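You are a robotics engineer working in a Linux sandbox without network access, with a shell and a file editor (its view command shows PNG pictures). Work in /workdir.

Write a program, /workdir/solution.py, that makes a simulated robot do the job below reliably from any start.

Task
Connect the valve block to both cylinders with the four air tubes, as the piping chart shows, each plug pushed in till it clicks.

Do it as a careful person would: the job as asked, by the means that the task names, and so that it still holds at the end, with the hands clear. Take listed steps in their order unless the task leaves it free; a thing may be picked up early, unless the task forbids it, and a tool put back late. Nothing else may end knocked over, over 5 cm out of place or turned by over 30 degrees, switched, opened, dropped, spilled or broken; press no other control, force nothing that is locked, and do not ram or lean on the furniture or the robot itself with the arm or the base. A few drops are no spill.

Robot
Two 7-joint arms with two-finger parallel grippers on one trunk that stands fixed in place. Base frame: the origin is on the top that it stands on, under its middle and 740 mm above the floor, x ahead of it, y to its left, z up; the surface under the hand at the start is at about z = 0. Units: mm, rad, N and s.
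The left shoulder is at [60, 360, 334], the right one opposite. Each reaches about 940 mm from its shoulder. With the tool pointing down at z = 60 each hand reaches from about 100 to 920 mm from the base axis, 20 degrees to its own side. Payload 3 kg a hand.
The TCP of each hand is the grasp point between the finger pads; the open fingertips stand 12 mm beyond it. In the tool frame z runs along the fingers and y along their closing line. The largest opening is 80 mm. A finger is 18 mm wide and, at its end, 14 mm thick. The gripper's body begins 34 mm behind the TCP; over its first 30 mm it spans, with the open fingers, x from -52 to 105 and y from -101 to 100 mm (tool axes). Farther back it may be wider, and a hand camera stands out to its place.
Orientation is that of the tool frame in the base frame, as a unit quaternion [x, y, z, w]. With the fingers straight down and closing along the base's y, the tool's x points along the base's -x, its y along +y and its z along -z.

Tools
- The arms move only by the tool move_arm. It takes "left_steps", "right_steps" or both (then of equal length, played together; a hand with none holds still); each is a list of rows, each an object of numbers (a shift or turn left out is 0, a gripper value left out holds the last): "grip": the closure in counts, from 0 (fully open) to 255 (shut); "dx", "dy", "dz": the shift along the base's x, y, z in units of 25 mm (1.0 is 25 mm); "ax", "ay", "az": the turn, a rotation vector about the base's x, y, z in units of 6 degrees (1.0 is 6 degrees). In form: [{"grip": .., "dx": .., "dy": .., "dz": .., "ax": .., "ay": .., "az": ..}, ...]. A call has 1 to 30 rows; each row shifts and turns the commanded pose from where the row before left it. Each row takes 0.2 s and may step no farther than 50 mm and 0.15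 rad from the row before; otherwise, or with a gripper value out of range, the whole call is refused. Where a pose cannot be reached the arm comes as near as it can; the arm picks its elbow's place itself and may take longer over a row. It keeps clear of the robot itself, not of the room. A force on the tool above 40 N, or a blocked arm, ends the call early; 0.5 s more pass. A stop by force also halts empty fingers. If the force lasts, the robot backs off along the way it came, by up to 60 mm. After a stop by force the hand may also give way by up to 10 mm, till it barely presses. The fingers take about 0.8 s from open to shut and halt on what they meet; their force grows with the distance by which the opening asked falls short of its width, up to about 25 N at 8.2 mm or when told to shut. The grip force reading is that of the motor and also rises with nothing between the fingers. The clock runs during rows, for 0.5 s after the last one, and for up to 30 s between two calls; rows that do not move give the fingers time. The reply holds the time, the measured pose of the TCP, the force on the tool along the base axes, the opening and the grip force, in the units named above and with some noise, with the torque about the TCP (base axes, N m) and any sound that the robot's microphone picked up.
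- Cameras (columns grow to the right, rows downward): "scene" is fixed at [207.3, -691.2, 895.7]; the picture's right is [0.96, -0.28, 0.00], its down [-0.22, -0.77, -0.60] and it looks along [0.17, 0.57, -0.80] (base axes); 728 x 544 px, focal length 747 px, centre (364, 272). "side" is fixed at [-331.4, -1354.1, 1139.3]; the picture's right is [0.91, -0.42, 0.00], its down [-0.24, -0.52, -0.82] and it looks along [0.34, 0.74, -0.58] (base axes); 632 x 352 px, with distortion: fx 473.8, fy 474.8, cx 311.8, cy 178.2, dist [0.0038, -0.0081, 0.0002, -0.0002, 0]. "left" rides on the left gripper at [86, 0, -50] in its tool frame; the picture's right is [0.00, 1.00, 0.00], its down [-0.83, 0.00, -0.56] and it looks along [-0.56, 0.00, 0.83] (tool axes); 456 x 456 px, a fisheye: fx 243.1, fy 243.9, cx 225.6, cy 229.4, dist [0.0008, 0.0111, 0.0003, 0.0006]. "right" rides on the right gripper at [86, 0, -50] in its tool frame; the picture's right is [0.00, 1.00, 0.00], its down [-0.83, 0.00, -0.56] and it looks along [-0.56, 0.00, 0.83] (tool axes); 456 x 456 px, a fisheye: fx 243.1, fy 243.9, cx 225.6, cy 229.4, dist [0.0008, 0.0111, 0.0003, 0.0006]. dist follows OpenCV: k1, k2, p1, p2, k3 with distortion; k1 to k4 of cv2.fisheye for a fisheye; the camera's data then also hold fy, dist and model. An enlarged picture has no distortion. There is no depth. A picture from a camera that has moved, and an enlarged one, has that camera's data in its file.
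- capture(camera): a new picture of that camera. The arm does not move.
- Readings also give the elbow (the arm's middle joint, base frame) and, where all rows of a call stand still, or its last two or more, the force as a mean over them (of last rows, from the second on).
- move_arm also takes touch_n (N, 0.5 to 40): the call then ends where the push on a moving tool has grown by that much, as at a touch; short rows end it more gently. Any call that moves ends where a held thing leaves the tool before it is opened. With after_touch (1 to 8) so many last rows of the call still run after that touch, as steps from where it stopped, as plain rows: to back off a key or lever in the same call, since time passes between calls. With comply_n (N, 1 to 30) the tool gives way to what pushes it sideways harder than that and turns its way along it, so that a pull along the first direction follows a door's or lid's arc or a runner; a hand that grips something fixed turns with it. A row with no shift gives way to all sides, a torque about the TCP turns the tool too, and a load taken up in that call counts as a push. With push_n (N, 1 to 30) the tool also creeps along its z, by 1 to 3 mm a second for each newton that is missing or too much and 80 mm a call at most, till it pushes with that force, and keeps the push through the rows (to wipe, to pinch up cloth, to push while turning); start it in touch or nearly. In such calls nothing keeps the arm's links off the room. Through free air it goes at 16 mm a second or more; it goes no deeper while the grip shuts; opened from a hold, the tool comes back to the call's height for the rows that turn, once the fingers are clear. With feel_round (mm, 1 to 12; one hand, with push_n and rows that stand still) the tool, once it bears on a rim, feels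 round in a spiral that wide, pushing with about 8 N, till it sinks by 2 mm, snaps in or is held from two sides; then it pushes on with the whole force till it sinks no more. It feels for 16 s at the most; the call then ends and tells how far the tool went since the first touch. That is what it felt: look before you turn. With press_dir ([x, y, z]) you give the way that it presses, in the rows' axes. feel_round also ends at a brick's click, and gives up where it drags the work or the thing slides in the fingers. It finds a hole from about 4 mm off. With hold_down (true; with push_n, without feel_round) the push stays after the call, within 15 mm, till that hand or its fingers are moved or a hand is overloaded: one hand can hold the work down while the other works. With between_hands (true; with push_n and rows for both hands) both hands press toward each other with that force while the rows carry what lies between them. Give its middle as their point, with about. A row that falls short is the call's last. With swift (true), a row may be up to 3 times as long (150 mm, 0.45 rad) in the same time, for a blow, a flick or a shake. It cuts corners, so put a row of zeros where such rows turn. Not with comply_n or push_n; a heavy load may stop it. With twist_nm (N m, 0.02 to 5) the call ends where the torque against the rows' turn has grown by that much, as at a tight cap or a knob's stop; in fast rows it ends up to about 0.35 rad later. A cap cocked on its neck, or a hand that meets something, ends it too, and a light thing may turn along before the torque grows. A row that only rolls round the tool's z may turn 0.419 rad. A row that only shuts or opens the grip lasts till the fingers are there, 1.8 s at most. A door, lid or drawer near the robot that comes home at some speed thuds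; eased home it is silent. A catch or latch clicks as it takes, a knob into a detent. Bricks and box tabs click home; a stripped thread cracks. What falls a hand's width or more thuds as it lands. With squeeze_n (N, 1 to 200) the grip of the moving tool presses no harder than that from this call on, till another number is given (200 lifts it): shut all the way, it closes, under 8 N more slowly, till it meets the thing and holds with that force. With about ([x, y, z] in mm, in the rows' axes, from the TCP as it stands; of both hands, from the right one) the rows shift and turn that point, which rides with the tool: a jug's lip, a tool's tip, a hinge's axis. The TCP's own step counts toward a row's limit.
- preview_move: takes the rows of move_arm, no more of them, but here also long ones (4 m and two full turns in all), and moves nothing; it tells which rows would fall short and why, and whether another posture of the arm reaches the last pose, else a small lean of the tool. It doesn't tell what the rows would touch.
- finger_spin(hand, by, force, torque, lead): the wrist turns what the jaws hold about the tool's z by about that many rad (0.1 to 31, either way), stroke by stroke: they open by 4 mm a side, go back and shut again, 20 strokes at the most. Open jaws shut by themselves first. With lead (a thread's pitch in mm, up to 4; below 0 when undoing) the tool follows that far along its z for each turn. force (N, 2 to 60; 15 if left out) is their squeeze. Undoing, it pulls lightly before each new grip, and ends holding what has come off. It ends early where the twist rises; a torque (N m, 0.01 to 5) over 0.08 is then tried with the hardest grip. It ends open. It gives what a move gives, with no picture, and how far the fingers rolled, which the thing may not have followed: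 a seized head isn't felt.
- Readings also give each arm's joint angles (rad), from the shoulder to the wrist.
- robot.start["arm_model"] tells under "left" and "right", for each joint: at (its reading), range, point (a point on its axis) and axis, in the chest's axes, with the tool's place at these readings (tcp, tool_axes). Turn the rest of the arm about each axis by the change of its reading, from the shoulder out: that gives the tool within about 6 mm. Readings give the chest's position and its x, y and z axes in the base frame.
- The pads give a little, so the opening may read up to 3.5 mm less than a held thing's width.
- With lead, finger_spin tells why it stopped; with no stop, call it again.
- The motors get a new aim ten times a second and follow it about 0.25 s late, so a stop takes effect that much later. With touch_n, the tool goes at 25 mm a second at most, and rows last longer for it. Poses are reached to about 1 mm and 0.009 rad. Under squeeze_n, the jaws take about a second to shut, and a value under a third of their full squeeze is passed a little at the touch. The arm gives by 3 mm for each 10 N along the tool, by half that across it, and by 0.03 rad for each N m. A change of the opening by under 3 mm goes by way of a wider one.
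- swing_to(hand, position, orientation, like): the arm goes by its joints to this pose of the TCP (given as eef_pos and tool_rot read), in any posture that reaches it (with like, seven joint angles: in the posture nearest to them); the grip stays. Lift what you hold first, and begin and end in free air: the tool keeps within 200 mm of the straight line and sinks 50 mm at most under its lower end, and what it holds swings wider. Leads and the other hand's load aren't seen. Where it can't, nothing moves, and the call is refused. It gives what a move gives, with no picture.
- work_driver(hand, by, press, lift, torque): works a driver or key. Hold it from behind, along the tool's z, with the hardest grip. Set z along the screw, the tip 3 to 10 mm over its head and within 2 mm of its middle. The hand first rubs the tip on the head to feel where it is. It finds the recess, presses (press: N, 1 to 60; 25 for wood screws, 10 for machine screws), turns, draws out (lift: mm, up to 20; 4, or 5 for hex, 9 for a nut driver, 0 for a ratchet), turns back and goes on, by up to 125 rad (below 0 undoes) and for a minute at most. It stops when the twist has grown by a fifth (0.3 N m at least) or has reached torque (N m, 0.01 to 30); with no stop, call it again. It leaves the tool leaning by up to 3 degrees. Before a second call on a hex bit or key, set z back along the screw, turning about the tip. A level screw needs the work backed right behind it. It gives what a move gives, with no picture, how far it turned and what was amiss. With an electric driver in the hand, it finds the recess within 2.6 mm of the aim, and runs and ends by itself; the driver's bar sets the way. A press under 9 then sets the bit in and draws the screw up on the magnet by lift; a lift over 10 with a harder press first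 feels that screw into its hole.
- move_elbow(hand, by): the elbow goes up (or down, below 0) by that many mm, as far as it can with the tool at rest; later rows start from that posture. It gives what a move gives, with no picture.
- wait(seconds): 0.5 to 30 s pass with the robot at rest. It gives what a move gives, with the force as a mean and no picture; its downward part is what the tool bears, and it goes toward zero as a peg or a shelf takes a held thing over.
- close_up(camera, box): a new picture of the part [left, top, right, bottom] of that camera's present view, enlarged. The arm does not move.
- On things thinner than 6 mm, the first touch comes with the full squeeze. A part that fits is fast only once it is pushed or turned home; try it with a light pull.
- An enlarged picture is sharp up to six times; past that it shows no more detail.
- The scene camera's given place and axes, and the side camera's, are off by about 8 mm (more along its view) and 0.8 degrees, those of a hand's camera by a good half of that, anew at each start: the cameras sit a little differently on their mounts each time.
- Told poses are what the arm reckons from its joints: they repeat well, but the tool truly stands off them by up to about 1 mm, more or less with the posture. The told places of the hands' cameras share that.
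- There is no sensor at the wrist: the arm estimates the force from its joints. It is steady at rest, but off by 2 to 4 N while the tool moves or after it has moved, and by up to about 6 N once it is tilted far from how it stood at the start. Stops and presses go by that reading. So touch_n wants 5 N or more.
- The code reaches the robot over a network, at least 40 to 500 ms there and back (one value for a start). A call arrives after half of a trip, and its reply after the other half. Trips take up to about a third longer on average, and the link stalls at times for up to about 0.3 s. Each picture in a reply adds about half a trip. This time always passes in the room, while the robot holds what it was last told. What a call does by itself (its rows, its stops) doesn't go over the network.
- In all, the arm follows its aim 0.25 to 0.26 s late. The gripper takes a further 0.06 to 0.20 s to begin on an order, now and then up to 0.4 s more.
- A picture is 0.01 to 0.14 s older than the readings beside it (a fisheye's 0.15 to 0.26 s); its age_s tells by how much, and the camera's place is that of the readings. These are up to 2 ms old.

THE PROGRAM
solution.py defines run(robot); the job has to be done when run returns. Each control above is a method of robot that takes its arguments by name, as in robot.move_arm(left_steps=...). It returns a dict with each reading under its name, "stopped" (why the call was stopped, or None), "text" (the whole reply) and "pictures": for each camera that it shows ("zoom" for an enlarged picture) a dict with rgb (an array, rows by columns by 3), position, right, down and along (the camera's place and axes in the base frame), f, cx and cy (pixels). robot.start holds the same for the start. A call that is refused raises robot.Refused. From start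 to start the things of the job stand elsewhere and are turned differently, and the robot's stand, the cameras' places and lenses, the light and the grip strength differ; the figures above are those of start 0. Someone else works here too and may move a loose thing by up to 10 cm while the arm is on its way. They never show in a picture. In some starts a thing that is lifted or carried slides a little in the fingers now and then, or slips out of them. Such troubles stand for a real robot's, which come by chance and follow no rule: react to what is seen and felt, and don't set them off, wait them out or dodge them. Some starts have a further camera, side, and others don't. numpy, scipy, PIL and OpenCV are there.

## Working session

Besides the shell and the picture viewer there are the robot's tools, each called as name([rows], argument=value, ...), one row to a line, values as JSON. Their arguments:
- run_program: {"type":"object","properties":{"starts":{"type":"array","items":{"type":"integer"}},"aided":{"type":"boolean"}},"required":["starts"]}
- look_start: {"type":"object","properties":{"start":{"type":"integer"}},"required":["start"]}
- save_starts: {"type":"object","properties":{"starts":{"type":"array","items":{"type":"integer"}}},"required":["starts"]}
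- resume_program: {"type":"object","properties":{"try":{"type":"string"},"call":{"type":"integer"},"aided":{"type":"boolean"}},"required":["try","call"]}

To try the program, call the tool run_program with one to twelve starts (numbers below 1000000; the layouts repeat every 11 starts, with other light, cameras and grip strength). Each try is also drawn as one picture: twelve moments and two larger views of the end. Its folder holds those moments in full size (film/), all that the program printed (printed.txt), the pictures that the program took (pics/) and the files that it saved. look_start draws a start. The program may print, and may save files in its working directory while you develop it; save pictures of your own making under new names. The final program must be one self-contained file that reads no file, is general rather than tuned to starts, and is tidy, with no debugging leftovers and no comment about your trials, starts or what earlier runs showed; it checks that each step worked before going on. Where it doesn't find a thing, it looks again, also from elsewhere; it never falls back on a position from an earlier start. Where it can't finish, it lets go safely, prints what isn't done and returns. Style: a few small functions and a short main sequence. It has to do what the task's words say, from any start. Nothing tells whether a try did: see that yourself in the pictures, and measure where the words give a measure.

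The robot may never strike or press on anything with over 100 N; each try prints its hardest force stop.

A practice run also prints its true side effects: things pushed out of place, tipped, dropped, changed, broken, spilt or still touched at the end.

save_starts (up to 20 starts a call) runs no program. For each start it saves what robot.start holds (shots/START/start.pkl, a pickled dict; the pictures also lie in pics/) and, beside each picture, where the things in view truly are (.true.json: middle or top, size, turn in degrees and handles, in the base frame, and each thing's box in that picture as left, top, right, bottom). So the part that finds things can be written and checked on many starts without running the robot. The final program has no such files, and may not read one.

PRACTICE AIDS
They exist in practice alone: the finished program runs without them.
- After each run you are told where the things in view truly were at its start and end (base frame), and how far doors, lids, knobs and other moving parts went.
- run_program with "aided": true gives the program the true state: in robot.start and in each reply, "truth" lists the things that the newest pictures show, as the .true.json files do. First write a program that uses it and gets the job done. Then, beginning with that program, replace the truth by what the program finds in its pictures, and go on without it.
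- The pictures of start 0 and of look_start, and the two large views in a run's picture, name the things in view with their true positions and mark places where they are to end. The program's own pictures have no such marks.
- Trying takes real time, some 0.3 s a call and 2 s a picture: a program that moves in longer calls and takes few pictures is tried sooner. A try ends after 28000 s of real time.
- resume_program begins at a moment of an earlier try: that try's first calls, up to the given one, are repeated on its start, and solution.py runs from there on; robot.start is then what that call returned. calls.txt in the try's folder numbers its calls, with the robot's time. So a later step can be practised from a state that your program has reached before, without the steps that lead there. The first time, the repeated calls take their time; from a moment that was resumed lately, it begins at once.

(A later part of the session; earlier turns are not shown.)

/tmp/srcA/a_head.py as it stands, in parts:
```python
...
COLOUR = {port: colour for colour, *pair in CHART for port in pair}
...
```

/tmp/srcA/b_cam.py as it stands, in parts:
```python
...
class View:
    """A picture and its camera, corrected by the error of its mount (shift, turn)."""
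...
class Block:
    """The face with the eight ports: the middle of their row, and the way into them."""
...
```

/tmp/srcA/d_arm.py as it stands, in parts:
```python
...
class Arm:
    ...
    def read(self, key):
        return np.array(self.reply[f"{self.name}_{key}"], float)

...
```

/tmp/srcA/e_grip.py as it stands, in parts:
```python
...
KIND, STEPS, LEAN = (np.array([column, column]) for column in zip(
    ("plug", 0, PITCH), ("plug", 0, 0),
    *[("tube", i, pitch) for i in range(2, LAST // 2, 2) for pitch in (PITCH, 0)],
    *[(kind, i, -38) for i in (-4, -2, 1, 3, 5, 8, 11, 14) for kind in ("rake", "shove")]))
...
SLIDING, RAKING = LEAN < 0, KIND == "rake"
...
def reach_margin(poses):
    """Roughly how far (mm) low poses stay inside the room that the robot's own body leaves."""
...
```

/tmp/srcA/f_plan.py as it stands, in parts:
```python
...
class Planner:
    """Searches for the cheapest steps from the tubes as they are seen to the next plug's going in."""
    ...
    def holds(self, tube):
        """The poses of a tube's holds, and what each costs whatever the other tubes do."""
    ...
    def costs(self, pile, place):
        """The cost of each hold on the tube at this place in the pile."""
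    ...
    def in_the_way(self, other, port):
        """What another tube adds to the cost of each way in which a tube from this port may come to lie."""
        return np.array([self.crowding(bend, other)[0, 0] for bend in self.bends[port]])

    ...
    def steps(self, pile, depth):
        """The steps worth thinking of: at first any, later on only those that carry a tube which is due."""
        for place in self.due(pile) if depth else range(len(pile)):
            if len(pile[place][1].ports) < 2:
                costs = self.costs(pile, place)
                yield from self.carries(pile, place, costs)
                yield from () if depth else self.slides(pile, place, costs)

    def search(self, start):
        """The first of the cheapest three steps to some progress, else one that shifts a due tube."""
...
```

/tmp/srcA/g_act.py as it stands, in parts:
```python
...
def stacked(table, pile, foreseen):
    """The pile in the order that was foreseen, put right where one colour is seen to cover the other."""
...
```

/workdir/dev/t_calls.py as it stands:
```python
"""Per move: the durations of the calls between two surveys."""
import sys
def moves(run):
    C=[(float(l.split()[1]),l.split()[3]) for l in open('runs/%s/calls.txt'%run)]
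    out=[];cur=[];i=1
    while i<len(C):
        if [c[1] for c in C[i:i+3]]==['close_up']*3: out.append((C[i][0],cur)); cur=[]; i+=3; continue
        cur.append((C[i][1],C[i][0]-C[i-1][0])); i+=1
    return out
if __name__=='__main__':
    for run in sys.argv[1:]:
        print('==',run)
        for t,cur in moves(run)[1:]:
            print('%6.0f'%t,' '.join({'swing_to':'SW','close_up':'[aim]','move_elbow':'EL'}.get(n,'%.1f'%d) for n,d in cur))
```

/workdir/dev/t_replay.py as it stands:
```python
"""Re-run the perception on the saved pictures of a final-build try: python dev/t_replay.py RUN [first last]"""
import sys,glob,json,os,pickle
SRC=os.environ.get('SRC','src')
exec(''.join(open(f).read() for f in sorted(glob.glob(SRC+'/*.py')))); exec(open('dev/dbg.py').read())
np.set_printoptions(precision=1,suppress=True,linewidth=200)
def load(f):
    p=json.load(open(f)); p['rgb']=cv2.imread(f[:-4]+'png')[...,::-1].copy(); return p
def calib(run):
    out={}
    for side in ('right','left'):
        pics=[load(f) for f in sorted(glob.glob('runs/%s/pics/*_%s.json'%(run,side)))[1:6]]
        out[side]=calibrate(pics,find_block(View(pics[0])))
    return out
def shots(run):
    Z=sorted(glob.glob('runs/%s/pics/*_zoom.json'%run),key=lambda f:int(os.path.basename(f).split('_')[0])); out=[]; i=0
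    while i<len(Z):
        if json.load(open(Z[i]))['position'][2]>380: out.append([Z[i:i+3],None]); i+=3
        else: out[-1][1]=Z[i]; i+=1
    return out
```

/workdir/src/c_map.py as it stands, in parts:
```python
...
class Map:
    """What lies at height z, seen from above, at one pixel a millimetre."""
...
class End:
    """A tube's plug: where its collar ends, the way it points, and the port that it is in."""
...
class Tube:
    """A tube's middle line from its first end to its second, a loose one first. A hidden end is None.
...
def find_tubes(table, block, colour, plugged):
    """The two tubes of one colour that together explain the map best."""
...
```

View /workdir/v/rep.png

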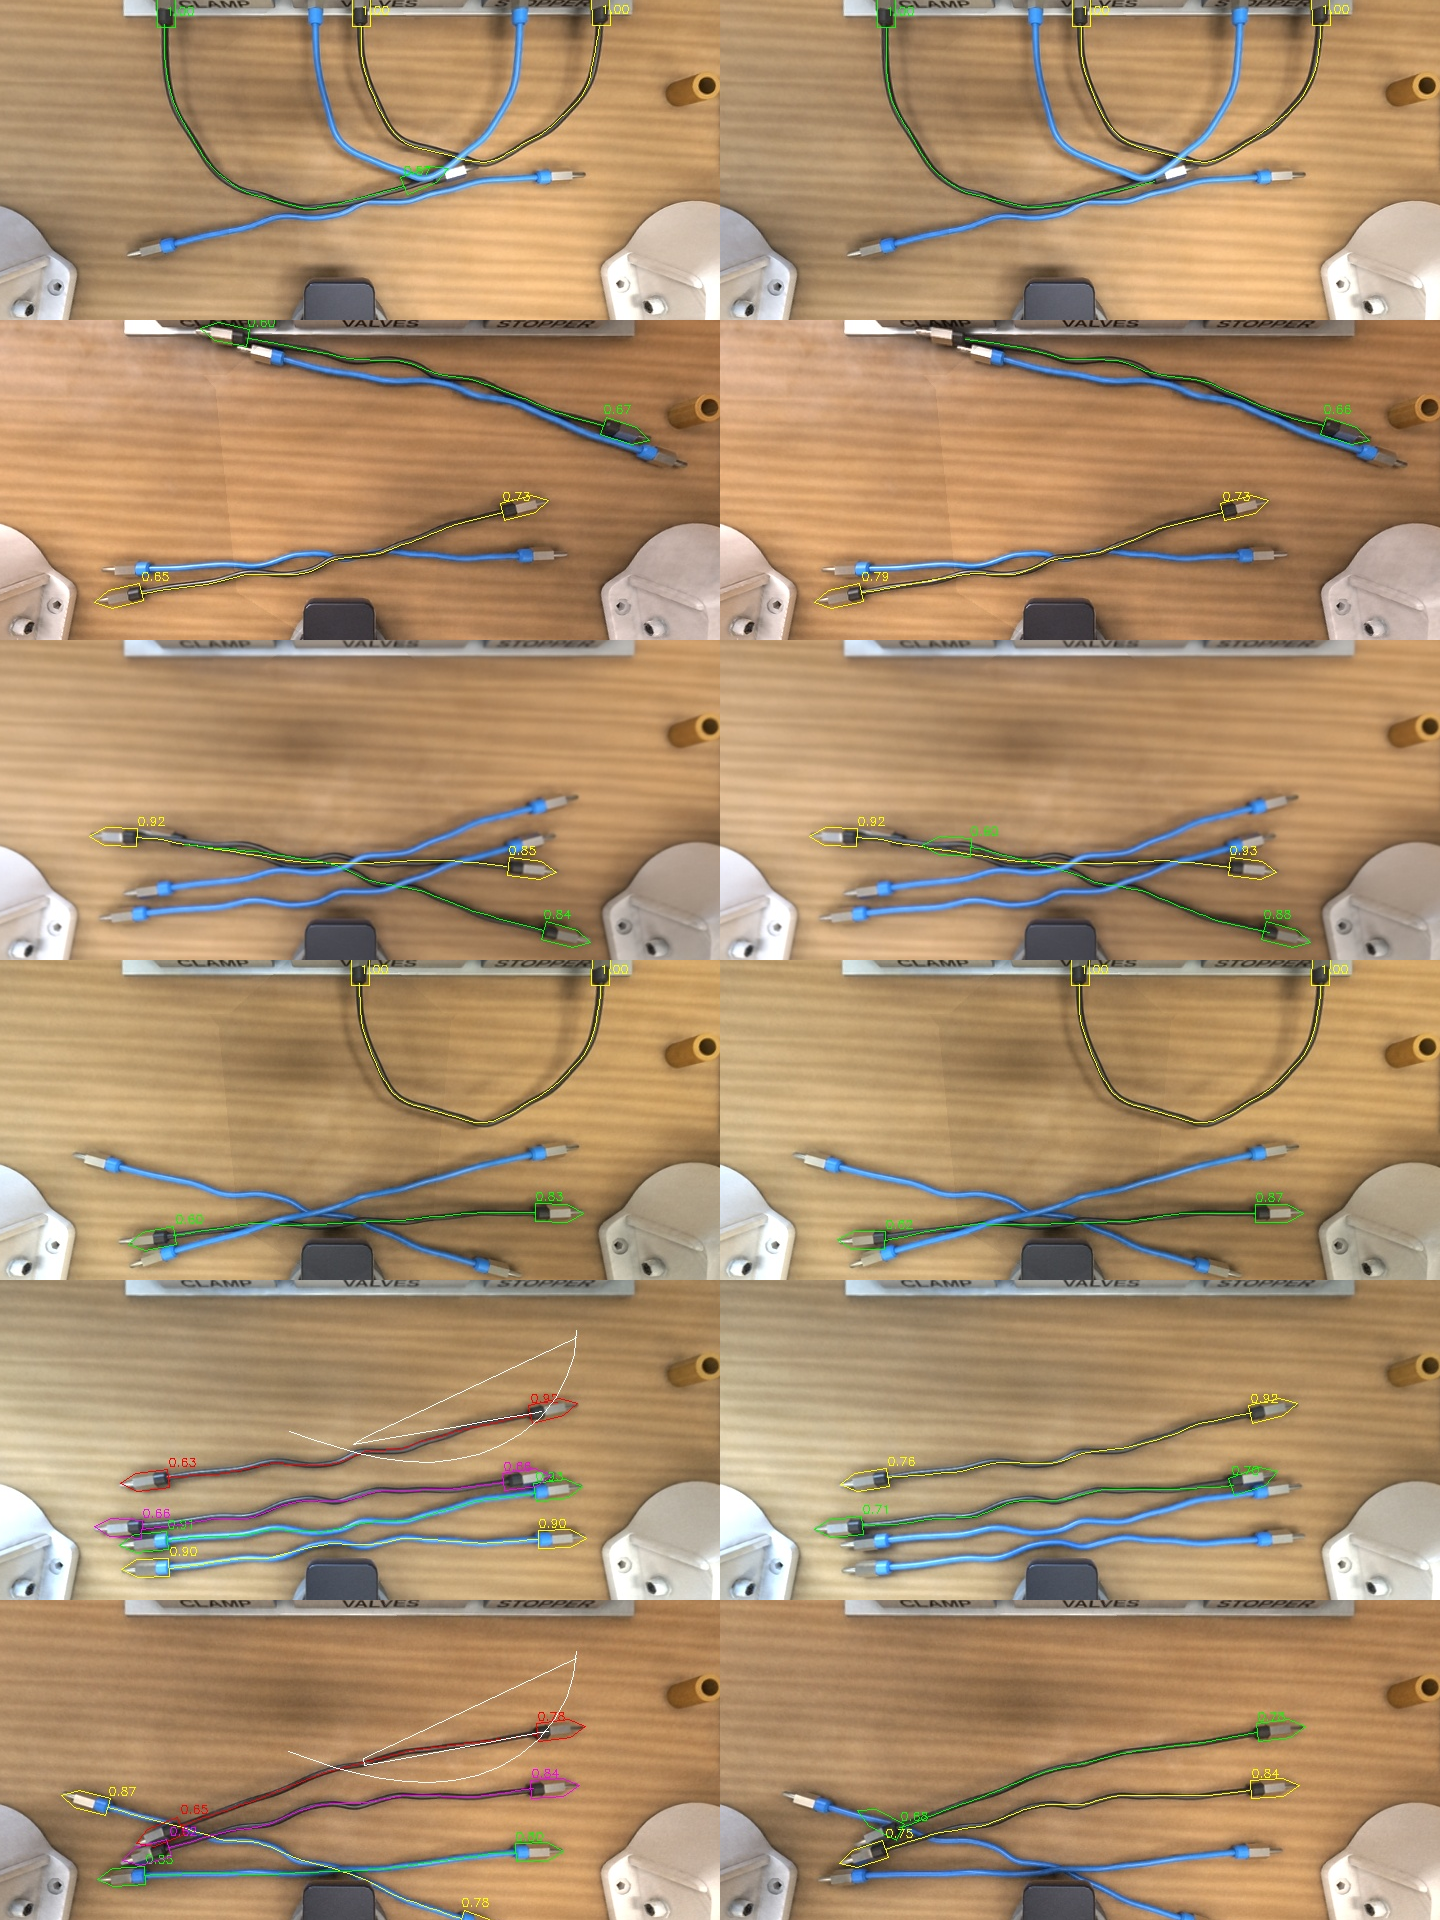

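```bash
cd /workdir && cat > /tmp/seq.py <<'EOF'
import cv2,numpy as np,sys
run=sys.argv[1]; a,b=map(int,sys.argv[2:4]); ims=[]
for n in range(a,b+1):
    im=cv2.resize(cv2.imread('v/reg_B/%s_m%02d.jpg'%(run,n))[10:390,60:760],None,fx=0.68,fy=0.68,interpolation=cv2.INTER_AREA); cv2.putText(im,'#%d'%n,(5,20),0,0.6,(0,255,255),2); ims.append(im)
while len(ims)%3: ims.append(0*ims[0])
cv2.imwrite(sys.argv[4],np.vstack([np.hstack(ims[j:j+3]) for j in range(0,len(ims),3)]))
EOF
python /tmp/seq.py 036_start30007 16 27 v/rep.png; python /tmp/seq.py 036_start30008 13 27 v/rep2.png; python dev/t_calls.py 036_start30007 | sed -n 18,29p | cut -c1-130;  python dev/t_calls.py 036_start30008 | sed -n 15,29p | cut -c1-130
```

```text
   862 6.7 3.9 SW 1.1 [aim] 1.9 2.8 1.1 6.8 6.7 2.4 1.3 2.8 1.1 4.7 1.3 2.4 1.3 3.2 2.4 1.5 1.8 2.1 SW
   912 10.6 3.5 SW 0.2 4.8 SW 1.0 [aim] 1.9 2.8 1.1 3.9 1.2 2.7 1.3 2.2 3.3 SW
   946 6.0 4.1 SW 1.5 [aim] 1.9 2.8 1.1 2.5 1.7 3.5 SW
  1002 6.2 4.2 SW 1.1 [aim] 1.8 2.8 1.1 6.7 6.8 4.7 1.5 2.8 1.7 2.4 3.5 SW
  1027 5.6 2.7 1.2 1.7 2.7 4.8 2.1 1.9 SW
  1053 6.2 0.3 0.7 0.2 0.6 2.4 0.9 1.8 2.6 1.4 1.8 1.5 2.1 1.7 SW
  1121 11.4 3.6 SW 0.2 4.5 SW 1.6 [aim] 1.9 2.7 1.2 6.7 6.7 6.2 1.5 2.8 1.7 2.4 3.5 SW
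  1144 5.2 2.3 1.3 1.8 2.7 3.5 2.0 1.7 SW
  1194 10.0 3.5 SW 0.2 5.4 SW 1.1 [aim] 1.8 2.8 1.1 3.5 1.4 2.7 2.1 2.6 4.0 SW
  1234 5.2 4.1 SW 1.1 [aim] 1.9 2.7 1.4 3.3 1.1 2.8 1.1 2.1 3.4 SW
  1286 5.6 4.1 SW 1.5 [aim] 2.0 2.7 1.1 6.5 1.4 2.7 1.2 4.5 1.6 2.3 1.3 2.5 1.2 1.5 1.8 1.9 SW
  1355 5.4 5.2 SW 1.4 [aim] 2.0 2.7 1.1 6.8 6.7 4.5 1.4 2.7 1.1 4.6 1.5 2.6 1.3 2.3 2.0 1.5 1.8 1.9 SW
   759 11.8 3.3 SW 0.1 4.1 SW 1.3 [aim] 1.6 2.6 1.0 6.6 6.5 3.2 1.2 2.5 1.0 4.4 1.4 2.3 1.2 2.7 2.3 1.4 1.5 2.0 SW
   805 9.4 3.3 SW 0.1 4.6 SW 1.0 [aim] 1.9 2.6 0.9 3.6 1.3 2.7 1.9 2.6 3.8 SW
   826 6.8 2.3 1.0 1.6 2.5 2.4 2.0 1.6 SW
   864 6.1 4.4 SW 1.3 [aim] 2.1 2.5 1.0 3.6 1.4 2.6 1.4 3.3 3.8 SW
   903 6.7 4.0 SW 1.0 [aim] 1.7 2.5 1.0 3.4 1.0 2.5 1.5 2.2 3.3 SW
   924 6.5 2.3 1.4 1.6 2.6 2.3 2.0 1.6 SW
   957 7.1 0.1 4.4 3.4 SW 0.1 2.6 0.9 1.6 2.6 4.0 1.9 1.8 SW
   978 6.1 2.3 0.8 1.6 2.5 2.4 1.8 1.8 SW
  1039 10.4 3.4 SW 0.1 3.6 SW 1.0 [aim] 1.6 2.6 1.0 6.6 6.5 5.2 1.4 2.5 1.2 2.2 3.4 SW
  1075 4.9 3.7 SW 1.2 [aim] 1.7 2.8 0.9 3.2 1.0 2.6 0.9 2.0 3.2 SW
  1105 6.1 4.6 SW 0.9 [aim] 1.6 2.6 1.0 1.2 2.2 3.2 SW
  1142 5.9 4.0 SW 0.9 [aim] 1.7 2.6 0.9 3.2 1.1 2.6 0.9 2.0 3.2 SW
  1179 6.2 4.0 SW 1.3 [aim] 1.7 2.5 1.0 3.2 1.0 2.5 1.0 2.0 3.2 SW
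  1229 6.0 4.0 SW 1.3 [aim] 1.7 2.5 1.0 6.2 1.2 2.5 1.0 4.4 1.4 2.4 1.1 2.6 2.3 1.3 1.6 1.8 SW
  1302 9.8 3.4 SW 0.1 5.3 SW 1.2 [aim] 1.6 2.6 1.0 6.6 6.5 4.0 1.2 2.6 0.9 4.4 1.4 2.4 1.1 2.5 1.8 1.4 1.6 1.8 SW
```

View /workdir/v/rep.png

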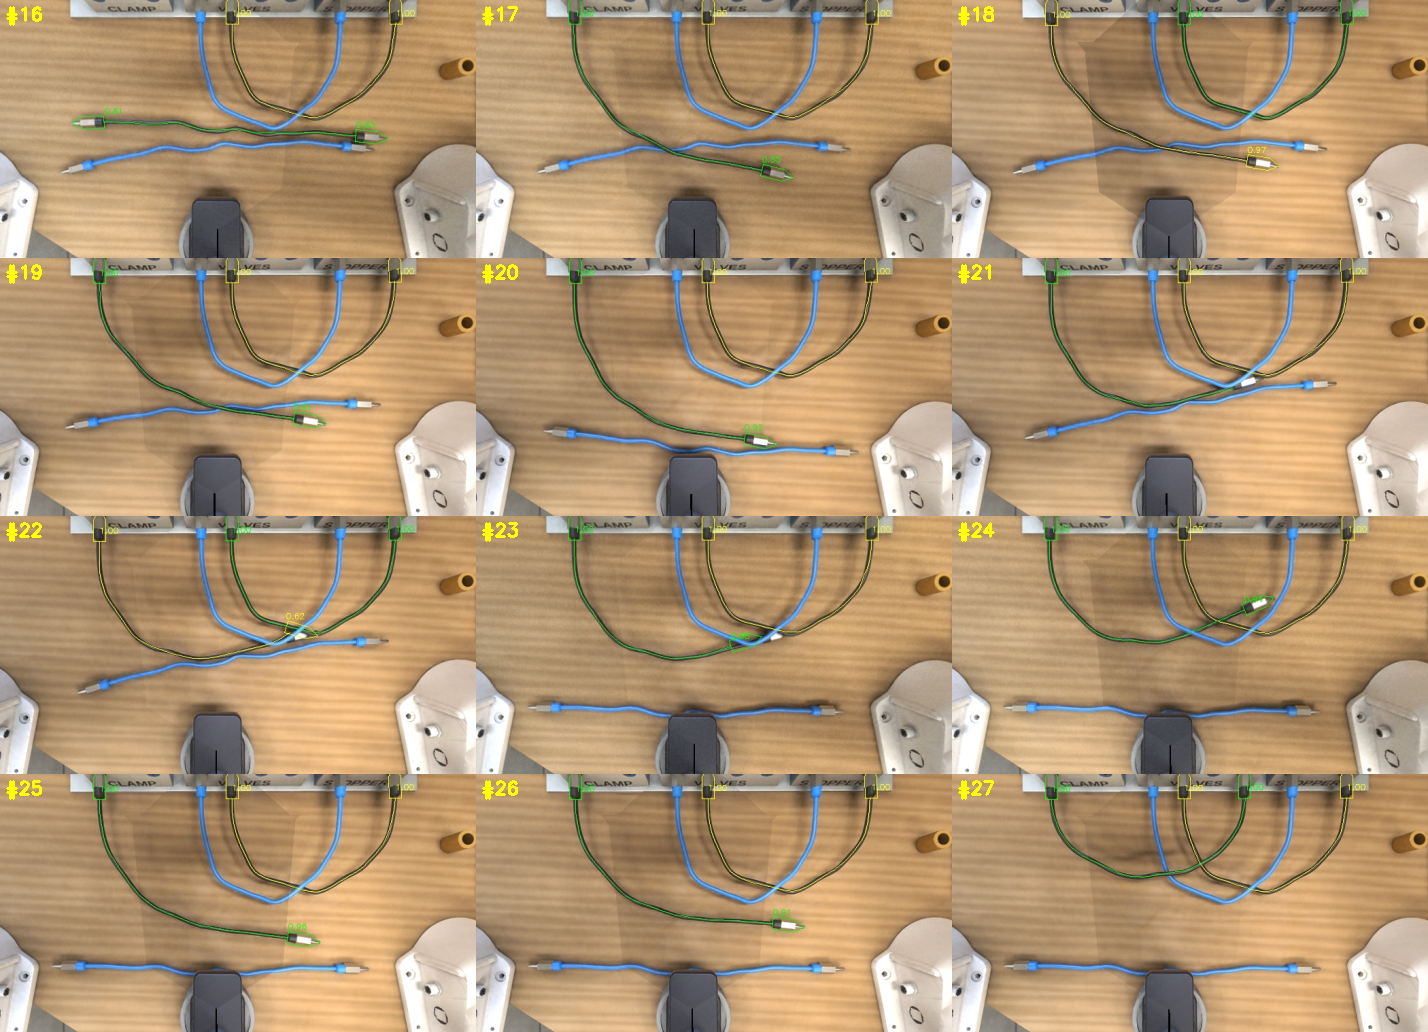

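View /workdir/v/rep2.png

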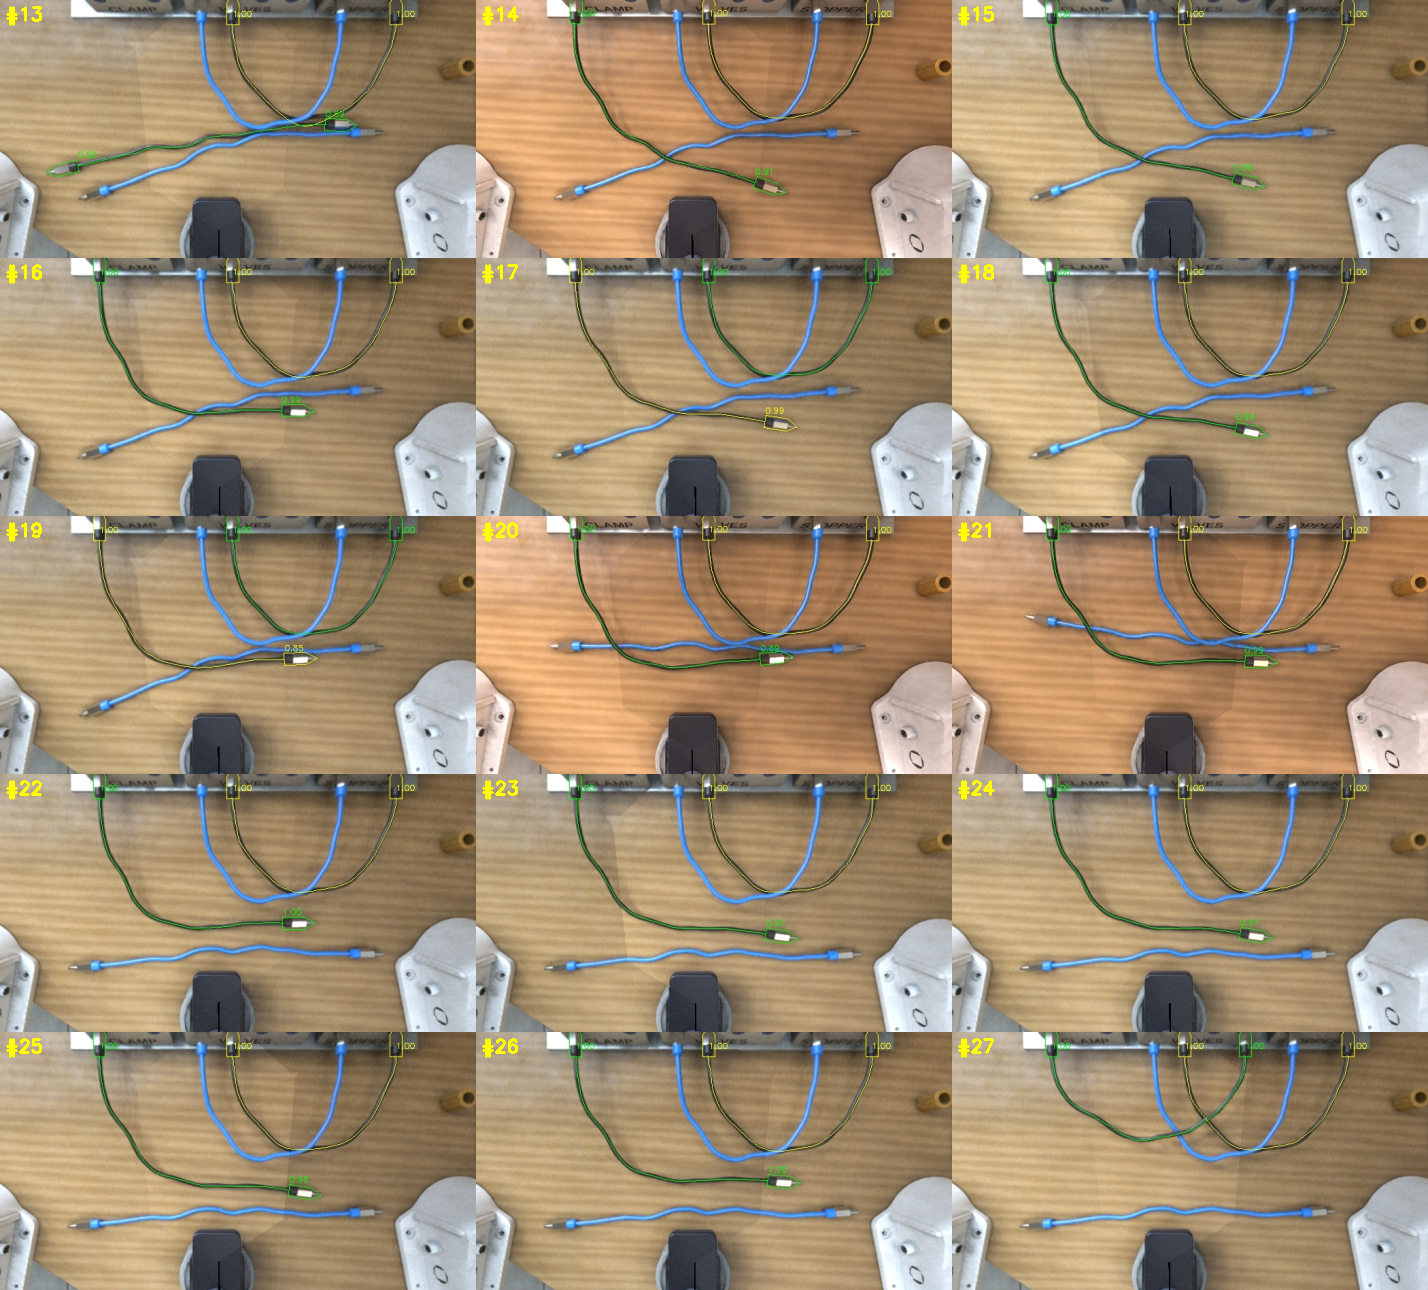

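```bash
cd /workdir && cp /tmp/srcB/c_map.py src/c_map.py && cat > dev/t_pl.py <<'EOF'
"""python dev/t_pl.py TOP RUN:N... : the planner on saved surveys (perception cached)."""
exec(open('dev/t_replay.py').read())
TOP=int(sys.argv[1])
def state(run,n):
    c='/tmp/pl_%s_%d.pkl'%(run,n)
    if not os.path.exists(c):
        f='v/sv/%s/m%02d.pkl'%(run,n); d=pickle.load(open(f if os.path.exists(f) else 'runs/%s/m%02d.pkl'%(run,n),'rb')); block=Block(d['block'])
        table=Map([View(p,d['mount']) for p in d['pics']],block,6,(-60,-500),(block.middle[0]+30,380))
        pile=stacked(table,[(c_,t) for c_ in ('blue','black') for t in find_tubes(table,block,c_,[p for p in sorted(d['plugged']) if COLOUR[p]==c_])],())
        table.eye=None; table.layers={k:table.layers[k].astype(np.float32) for k in ('brass','filled')}; del table.points
        pickle.dump((table.__dict__,block.pose,[(c_,[e and (e.rear,e.yaw,e.port) for e in t.ends],t.points) for c_,t in pile]),open(c,'wb'))
    d,b,st=pickle.load(open(c,'rb')); table=Map.__new__(Map); table.__dict__=d
    return table,Block(b),tuple((c_,Tube([e and End(e[0],e[1],port=e[2]) for e in E],P)) for c_,E,P in st)
fe=lambda t:' '.join('-' if not e else e.port or '(%d,%d,%d)'%(*e.rear[:2],e.yaw) for e in t.ends)
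for a in sys.argv[2:]:
    run,n=a.split(':'); table,block,pile=state(run,int(n)); P=Planner(table,block,[])
    print('#',a,' | '.join(c+' '+fe(t) for c,t in pile if len(t.ports)<2))
    for k,(c,t) in enumerate(pile):
        if len(t.ports)==1:
            g,own=P.holds(t); print('    free plug: own %.1f all %.1f margin %.0f'%(own[0,0],P.costs(pile,k)[0,0],reach_margin(g[0,0])))
            if os.environ.get('BENDS'):
                for i,b in enumerate(P.bends[t.ports[0]]): print('      bend',fe(b),'own %.1f m %.0f'%(P.holds(b)[1][0,0],reach_margin(P.holds(b)[0][0,0])),[round(P.in_the_way(o,t.ports[0])[i],1).item() for _,o in pile if o is not t])
    show=lambda s:'%.1f %d %s %d %s -> %s'%(s.cost,s.place,KIND[s.hold],STEPS[s.hold],P.holds(pile[s.place][1])[0][s.hold].round(),fe(s.pile[s.place if SLIDING[s.hold] else -1][1]))
    for s in sorted([s for s in P.steps(pile,0) if not SLIDING[s.hold]],key=lambda s:s.cost)[:TOP]: print('     ',show(s))
    s=P.search(pile); print('    best',s and show(s))
EOF
export OMP_NUM_THREADS=1; (python dev/t_pl.py 3 036_start30007:{16,17,18,19,20,24,25,26} > /tmp/o1.txt 2>&1 & python dev/t_pl.py 3 036_start30008:{13,14,15,16,22,23,25,26} > /tmp/o2.txt 2>&1; wait); cat /tmp/o1.txt /tmp/o2.txt; BENDS=1 python dev/t_pl.py 0 036_start30008:22
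```

```text
# 036_start30007:16 blue (131,-184,-97) (104,183,105) | black (145,-203,-95) (165,166,91)
      1.5 3 plug 0 [166. 178.  16.  91.  20.] -> (60,196,93) (80,-175,-86)
      1.7 3 plug 0 [166. 178.  16.  91.  20.] -> (80,196,90) (80,-176,-90)
      1.7 0 plug 0 [101. 195.  16. 106.  20.] -> (60,196,93) (80,-175,-86)
    best 1.7 0 plug 0 [101. 195.  16. 106.  20.] -> (60,196,93) (80,-175,-86)
# 036_start30007:17 blue (104,183,105) (131,-184,-97) | black (95,-100,-104) CLAMP IN
    free plug: own 54.3 all 54.3 margin -10
      2.0 3 plug 0 [  93. -112.   13. -104.    0.] -> (105,-118,-93) CLAMP IN
      5.6 0 tube 2 [ 133. -169.   16. -100.   20.] -> (60,-196,-93) (80,175,86)
      6.1 0 tube 2 [ 133. -169.   16. -100.   20.] -> (60,-196,-96) (104,173,83)
    best 2.0 3 plug 0 [  93. -112.   13. -104.    0.] -> (105,-118,-93) CLAMP IN
# 036_start30007:18 blue (103,182,105) (131,-184,-96) | black (109,-114,-99) CLAMP IN
    free plug: own 0.1 all 4.2 margin 13
      3.7 0 plug 0 [ 130. -196.   16.  -97.   20.] -> (60,-196,-93) (80,175,86)
      3.9 0 plug 0 [ 130. -196.   16.  -97.   20.] -> (60,-196,-96) (104,173,83)
      4.2 1 plug 0 [ 107. -126.   16. -100.   20.] -> CLAMP IN 2B
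    best 4.2 1 plug 0 [ 107. -126.   16. -100.   20.] -> CLAMP IN 2B
# 036_start30007:19 blue (131,-192,-91) (105,175,102) | black (109,-112,-99) CLAMP IN
    free plug: own 0.2 all 13.3 margin 12
      3.5 0 plug 0 [ 131. -204.   16.  -92.   20.] -> (60,-196,-93) (80,175,86)
      3.7 0 plug 0 [ 131. -204.   16.  -92.   20.] -> (60,-196,-96) (104,173,83)
      4.5 0 plug 0 [103. 187.  16. 102.  20.] -> (60,196,93) (80,-175,-86)
    best 3.5 0 plug 0 [ 131. -204.   16.  -92.   20.] -> (60,-196,-93) (80,175,86)
# 036_start30007:20 blue (61,-194,-94) (86,173,85) | black (79,-75,-101) CLAMP IN
    free plug: own 60.4 all 60.4 margin -36
      4.6 0 plug 0 [  61. -206.   16.  -94.   20.] -> (140,-196,-80) (80,171,99)
      4.7 0 plug 0 [  61. -206.   16.  -94.   20.] -> (160,-196,-77) (80,167,102)
      4.8 0 plug 0 [  61. -206.   16.  -94.   20.] -> (100,-196,-104) (195,163,75)
    best 6.1 0 shove 8 [  54. -131.   16.   -2.  -38.] -> (155,-199,-79) (87,175,96)
# 036_start30007:24 blue (58,-174,-93) (63,194,90) | black (207,-110,-67) CLAMP IN
    free plug: own 0.0 all 29.1 margin 93
      1.3 0 plug 0 [ 64. 206.  16.  90.  20.] -> (60,196,93) (80,-175,-86)
      1.3 0 plug 0 [ 64. 206.  16.  90.  20.] -> (80,196,90) (80,-176,-90)
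      4.7 0 plug 0 [ 64. 206.  16.  90.  20.] -> (200,196,71) (80,-156,-108)
    best 7.3 2 tube 22 [163.  64.  13. -95.   0.] -> (105,-118,-93) CLAMP IN
# 036_start30007:25 blue (59,-174,-92) (62,194,90) | black (105,-103,-99) CLAMP IN
    free plug: own 50.4 all 50.4 margin 2
      1.3 0 plug 0 [  59. -186.   16.  -93.   20.] -> (60,-196,-93) (80,175,86)
      1.5 0 plug 0 [  59. -186.   16.  -93.   20.] -> (60,-196,-96) (104,173,83)
      1.9 3 plug 0 [ 103. -115.   13.  -99.    0.] -> (123,-124,-88) CLAMP IN
    best 1.9 3 plug 0 [ 103. -115.   13.  -99.    0.] -> (123,-124,-88) CLAMP IN
# 036_start30007:26 blue (59,-174,-93) (62,194,91) | black (125,-116,-96) CLAMP IN
    free plug: own 0.0 all 2.3 margin 26
      1.2 0 plug 0 [  59. -186.   16.  -93.   20.] -> (60,-196,-93) (80,175,86)
      1.3 0 plug 0 [ 63. 206.  16.  91.  20.] -> (60,196,93) (80,-175,-86)
      1.3 0 plug 0 [  59. -186.   16.  -93.   20.] -> (80,-196,-90) (80,176,90)
    best 2.3 3 plug 0 [ 124. -128.   16.  -96.   20.] -> CLAMP IN 2B
# 036_start30008:13 blue (66,159,105) (149,-197,-87) | black (101,204,102) (161,-158,-91)
      1.5 3 plug 0 [ 99. 216.  16. 103.  20.] -> (87,-112,-98) CLAMP IN
      2.0 3 plug 0 [ 99. 216.  16. 103.  20.] -> (60,196,93) (80,-175,-86)
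      2.0 3 tube 2 [105. 190.  16. 103.  20.] -> (80,196,90) (80,-176,-90)
    best 1.5 3 plug 0 [ 99. 216.  16. 103.  20.] -> (87,-112,-98) CLAMP IN
# 036_start30008:14 blue (150,-197,-88) (68,160,106) | black (78,-90,-108) CLAMP IN
    free plug: own 60.4 all 60.4 margin -29
      5.0 3 tube 20 [ 134.   67.   13. -122.    0.] -> (88,-111,-98) CLAMP IN
      7.5 0 plug 0 [ 65. 172.  16. 106.  20.] -> (80,196,97) (130,-172,-82)
      7.6 0 plug 0 [ 65. 172.  16. 106.  20.] -> (100,196,94) (129,-174,-85)
    best 5.0 3 tube 20 [ 134.   67.   13. -122.    0.] -> (88,-111,-98) CLAMP IN
# 036_start30008:15 blue (150,-197,-86) (66,159,105) | black (83,-94,-104) CLAMP IN
    free plug: own 58.4 all 58.4 margin -20
      6.6 0 plug 0 [ 63. 171.  16. 106.  20.] -> (100,196,94) (129,-174,-85)
      6.8 0 plug 0 [ 63. 171.  16. 106.  20.] -> (80,196,97) (130,-172,-82)
      7.3 3 tube 22 [ 132.   83.   13. -121.    0.] -> (87,-112,-98) CLAMP IN
    best 1.3 3 shove 3 [ 79. -69.  16.  -2. -38.] -> (121,-96,-97) CLAMP IN
# 036_start30008:16 blue (66,160,105) (149,-197,-86) | black (121,-95,-91) CLAMP IN
    free plug: own 0.2 all 14.4 margin 11
      3.7 0 plug 0 [ 63. 171.  16. 105.  20.] -> (60,196,93) (80,-175,-86)
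      3.8 0 plug 0 [ 63. 171.  16. 105.  20.] -> (80,196,90) (80,-176,-90)
      6.5 3 tube 20 [ 128.   72.   13. -110.    0.] -> (87,-112,-98) CLAMP IN
    best 6.5 3 tube 20 [ 128.   72.   13. -110.    0.] -> (87,-112,-98) CLAMP IN
# 036_start30008:22 blue (63,171,95) (81,-197,-91) | black (126,-96,-89) CLAMP IN
    free plug: own 0.1 all 14.4 margin 16
      1.1 0 plug 0 [  81. -209.   16.  -91.   20.] -> (80,-196,-90) (80,176,90)
      1.3 0 plug 0 [  81. -209.   16.  -91.   20.] -> (80,-196,-93) (104,175,86)
      1.4 0 plug 0 [ 63. 183.  16.  95.  20.] -> (60,196,93) (80,-175,-86)
    best 4.1 3 plug 0 [ 126. -108.   13.  -90.    0.] -> (105,-119,-93) CLAMP IN
# 036_start30008:23 blue (78,-200,-88) (63,172,94) | black (110,-106,-99) CLAMP IN
    free plug: own 50.3 all 50.3 margin 7
      1.4 0 plug 0 [  78. -212.   16.  -89.   20.] -> (80,-196,-90) (80,176,90)
      1.5 0 tube 2 [  77. -185.   16.  -86.   20.] -> (60,-196,-96) (104,173,83)
      2.1 0 plug 0 [ 62. 184.  16.  94.  20.] -> (60,196,93) (80,-175,-86)
    best 1.5 0 tube 2 [  77. -185.   16.  -86.   20.] -> (60,-196,-96) (104,173,83)
# 036_start30008:25 blue (63,173,95) (79,-196,-88) | black (112,-105,-98) CLAMP IN
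    free plug: own 50.3 all 50.3 margin 7
      1.3 0 plug 0 [  79. -208.   16.  -89.   20.] -> (80,-196,-90) (80,176,90)
      1.4 0 tube 2 [  78. -182.   16.  -88.   20.] -> (60,-196,-96) (104,173,83)
      1.7 0 plug 0 [ 62. 185.  16.  95.  20.] -> (60,196,93) (80,-175,-86)
    best 1.4 0 tube 2 [  78. -182.   16.  -88.   20.] -> (60,-196,-96) (104,173,83)
# 036_start30008:26 blue (77,-197,-87) (63,173,95) | black (126,-109,-94) CLAMP IN
    free plug: own 0.0 all 4.5 margin 22
      1.0 0 plug 0 [  78. -209.   16.  -88.   20.] -> (60,-196,-93) (80,175,86)
      1.1 0 plug 0 [  78. -209.   16.  -88.   20.] -> (80,-196,-90) (80,176,90)
      1.4 0 plug 0 [ 62. 185.  16.  95.  20.] -> (60,196,93) (80,-175,-86)
    best 4.5 3 plug 0 [ 126. -121.   16.  -95.   20.] -> CLAMP IN 2B
# 036_start30008:22 blue (63,171,95) (81,-197,-91) | black (126,-96,-89) CLAMP IN
    free plug: own 0.1 all 14.4 margin 16
      bend (15,-64,-121) CLAMP IN own 62.8 m -52 [0.0, 0.0, 0.0]
      bend (33,-79,-115) CLAMP IN own 62.8 m -45 [0.0, 0.0, 0.0]
      bend (51,-92,-109) CLAMP IN own 62.8 m -31 [0.0, 0.0, 0.0]
      bend (69,-103,-103) CLAMP IN own 58.2 m -14 [0.0, 0.0, 0.0]
      bend (87,-112,-98) CLAMP IN own 1.6 m 5 [8.7, 0.0, 0.0]
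      bend (105,-119,-93) CLAMP IN own 0.1 m 23 [4.9, 0.0, 1.4]
      bend (122,-124,-88) CLAMP IN own 0.0 m 38 [2.3, 2.5, 2.4]
      bend (138,-128,-83) CLAMP IN own 0.0 m 50 [0.0, 5.5, 4.3]
      bend (154,-131,-79) CLAMP IN own 0.0 m 62 [0.0, 13.4, 9.2]
      bend (169,-132,-75) CLAMP IN own 0.0 m 73 [0.0, 13.4, 13.4]
      bend (183,-132,-70) CLAMP IN own 0.0 m 70 [0.0, 13.4, 13.4]
      bend (196,-132,-66) CLAMP IN own 0.0 m 69 [0.0, 13.4, 13.4]
    best 4.1 3 plug 0 [ 126. -108.   13.  -90.    0.] -> (105,-119,-93) CLAMP IN
```

```bash
cd /workdir && python - <<'EOF'
import glob,re,collections,pickle
st=collections.defaultdict(list)
for f in sorted(glob.glob('runs/027_*/log.txt')+glob.glob('runs/031_*/log.txt')+glob.glob('runs/033_*/log.txt')):
    L=open(f).read().split('\n'); cur=None
    for i,l in enumerate(L):
        m=re.search(r'(START|FINISH|SLIDE|BEND|RELAY) \d c([\d.]+).*\] (\w*) ->(.*)',l)
        if not m: continue
        nxt=next((j for j in range(i+1,len(L)) if ' #' in L[j]),len(L)); ok=not any('FAILED' in x for x in L[i:nxt])
        if m[1]=='START' and ok: cur=[m[3],0,m[2],f.split('/')[1]]
        elif cur:
            cur[1]+=1
            if m[1]=='FINISH' and ok: st[cur[0]].append((cur[1],cur[2],cur[3])); cur=None
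    if cur: st[cur[0]].append((99,cur[2],cur[3]))
for p,v in st.items(): print(p,len(v),sorted(x[0] for x in v))
print(st['CI'])
for run in sorted(glob.glob('v/sv/036*')):
    S=[pickle.load(open(f,'rb'))['plugged'] for f in sorted(glob.glob(run+'/m*.pkl'))]
    print(run[-5:],[(p,sum(p in s and q not in s and len(s)>=k for s in S)) for p,q,k in (('CLAMP IN','2B',5),('2B','CLAMP IN',5),('2A','CLAMP OUT',7),('CLAMP OUT','2A',7)) if any(p in s and q not in s and len(s)>=k for s in S)])
EOF
```

```text
SI 35 [1, 1, 1, 1, 1, 1, 1, 1, 1, 1, 1, 1, 1, 1, 2, 2, 2, 2, 2, 2, 2, 2, 2, 2, 2, 2, 2, 2, 2, 2, 2, 2, 3, 3, 3]
SO 35 [1, 1, 1, 1, 1, 1, 1, 1, 1, 1, 1, 1, 1, 1, 1, 1, 1, 1, 1, 2, 2, 2, 2, 2, 2, 2, 2, 2, 2, 2, 2, 3, 3, 4, 4]
2B 27 [1, 1, 1, 1, 1, 1, 1, 1, 1, 1, 1, 1, 1, 1, 1, 1, 1, 1, 1, 1, 1, 1, 2, 2, 2, 2, 2]
CO 16 [1, 1, 1, 1, 1, 1, 1, 1, 1, 1, 1, 1, 1, 1, 1, 4]
2A 18 [1, 1, 1, 1, 1, 1, 1, 1, 1, 1, 1, 1, 1, 1, 1, 1, 1, 3]
CI 8 [1, 1, 1, 1, 1, 2, 3, 99]
[(1, '1.6', '027_start37'), (2, '1.3', '027_start38'), (1, '5.3', '027_start39'), (3, '1.6', '031_start5009'), (1, '4.5', '031_start7013'), (99, '1.0', '033_start20003'), (1, '2.3', '033_start20004'), (1, '0.9', '033_start20012')]
30000 [('CLAMP IN', 1), ('2B', 1)]
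30001 [('2B', 1), ('CLAMP OUT', 1)]
30002 [('CLAMP OUT', 1)]
30003 [('CLAMP IN', 1), ('2A', 1)]
30004 [('2B', 1), ('CLAMP OUT', 1)]
30005 [('CLAMP IN', 4), ('2A', 1)]
30006 [('2B', 1), ('CLAMP OUT', 1)]
30007 [('CLAMP IN', 10), ('2A', 4)]
30008 [('CLAMP IN', 13), ('CLAMP OUT', 1)]
30009 [('2B', 1), ('CLAMP OUT', 1)]
30010 [('CLAMP IN', 1), ('2A', 1)]
30015 [('2B', 2), ('CLAMP OUT', 1)]
```

```bash
cd /workdir && python dev/t_calls.py 036_start30005 | sed -n 17,21p | cut -c1-150; python dev/t_calls.py 036_start30002 | sed -n 2,9p | cut -c1-150; python dev/t_calls.py 036_start30003 | grep EL; python /tmp/seq.py 036_start30005 15 20 v/rep.png; python /tmp/seq.py 036_start30002 2 7 v/rep2.png; python - <<'EOF'
import cv2,numpy as np
cv2.imwrite('/workdir/v/rep.png',np.vstack([cv2.imread('/workdir/v/rep.png'),cv2.imread('/workdir/v/rep2.png')]))
EOF
```

```text
   845 7.6 3.6 SW 1.4 [aim] 2.0 2.8 1.1 6.8 6.8 2.4 1.4 2.8 1.2 4.6 1.6 2.5 1.4 2.8 2.8 1.6 1.8 2.2 SW
   877 10.2 3.6 SW 0.2 2.6 1.0 1.8 2.8 2.6 2.2 1.8 SW
   933 6.0 4.0 SW 1.4 [aim] 2.0 2.8 1.2 6.8 6.8 5.4 1.5 2.8 1.2 2.4 3.6 SW
   988 5.2 0.2 0.6 0.3 0.8 6.9 SW 1.2 [aim] 1.2 1.4 6.8 4.8 1.3 4.2 1.4 2.8 1.2 2.9 3.9 SW
  1045 5.8 4.5 SW 1.2 [aim] 2.0 2.7 1.4 6.8 1.4 2.8 1.2 4.6 1.8 2.6 1.3 2.9 2.4 1.6 1.8 2.0 SW
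    98 12.9 3.5 SW 0.2 5.9 1.7 1.7 2.7 4.1 1.9 5.6 SW
   156 7.1 4.4 SW 1.3 [aim] 1.8 2.7 1.3 6.7 6.7 3.7 1.5 2.8 1.0 2.2 3.3 SW
   189 7.3 5.8 1.2 1.6 2.8 5.5 1.8 5.6 SW
   248 6.8 4.5 SW 1.3 [aim] 1.8 2.7 1.5 6.7 6.7 3.9 1.2 1.9 EL 6.3 1.1 2.1 3.5 SW
   326 9.6 3.5 SW 0.2 5.3 SW 1.7 [aim] 1.9 2.6 1.3 6.8 6.7 3.9 1.3 2.7 1.1 4.5 1.7 2.5 1.4 2.9 2.6 1.5 1.7 2.3 SW
   358 11.0 3.5 SW 0.2 2.3 1.1 1.7 2.7 3.0 1.8 1.8 SW
   390 10.7 3.5 SW 0.2 2.9 SW 1.1 [aim] 1.6 2.5 SW
   452 10.8 3.5 SW 0.2 3.7 1.3 [aim] 2.1 2.7 1.1 4.9 1.8 2.7 1.1 4.5 1.7 2.5 1.3 2.6 2.7 1.6 1.9 1.9 SW
   282 11.3 3.5 SW 0.3 4.0 SW 1.4 [aim] 1.8 2.7 1.2 6.7 6.7 2.2 1.5 1.5 EL 2.9 1.1 2.2 3.7 SW
```

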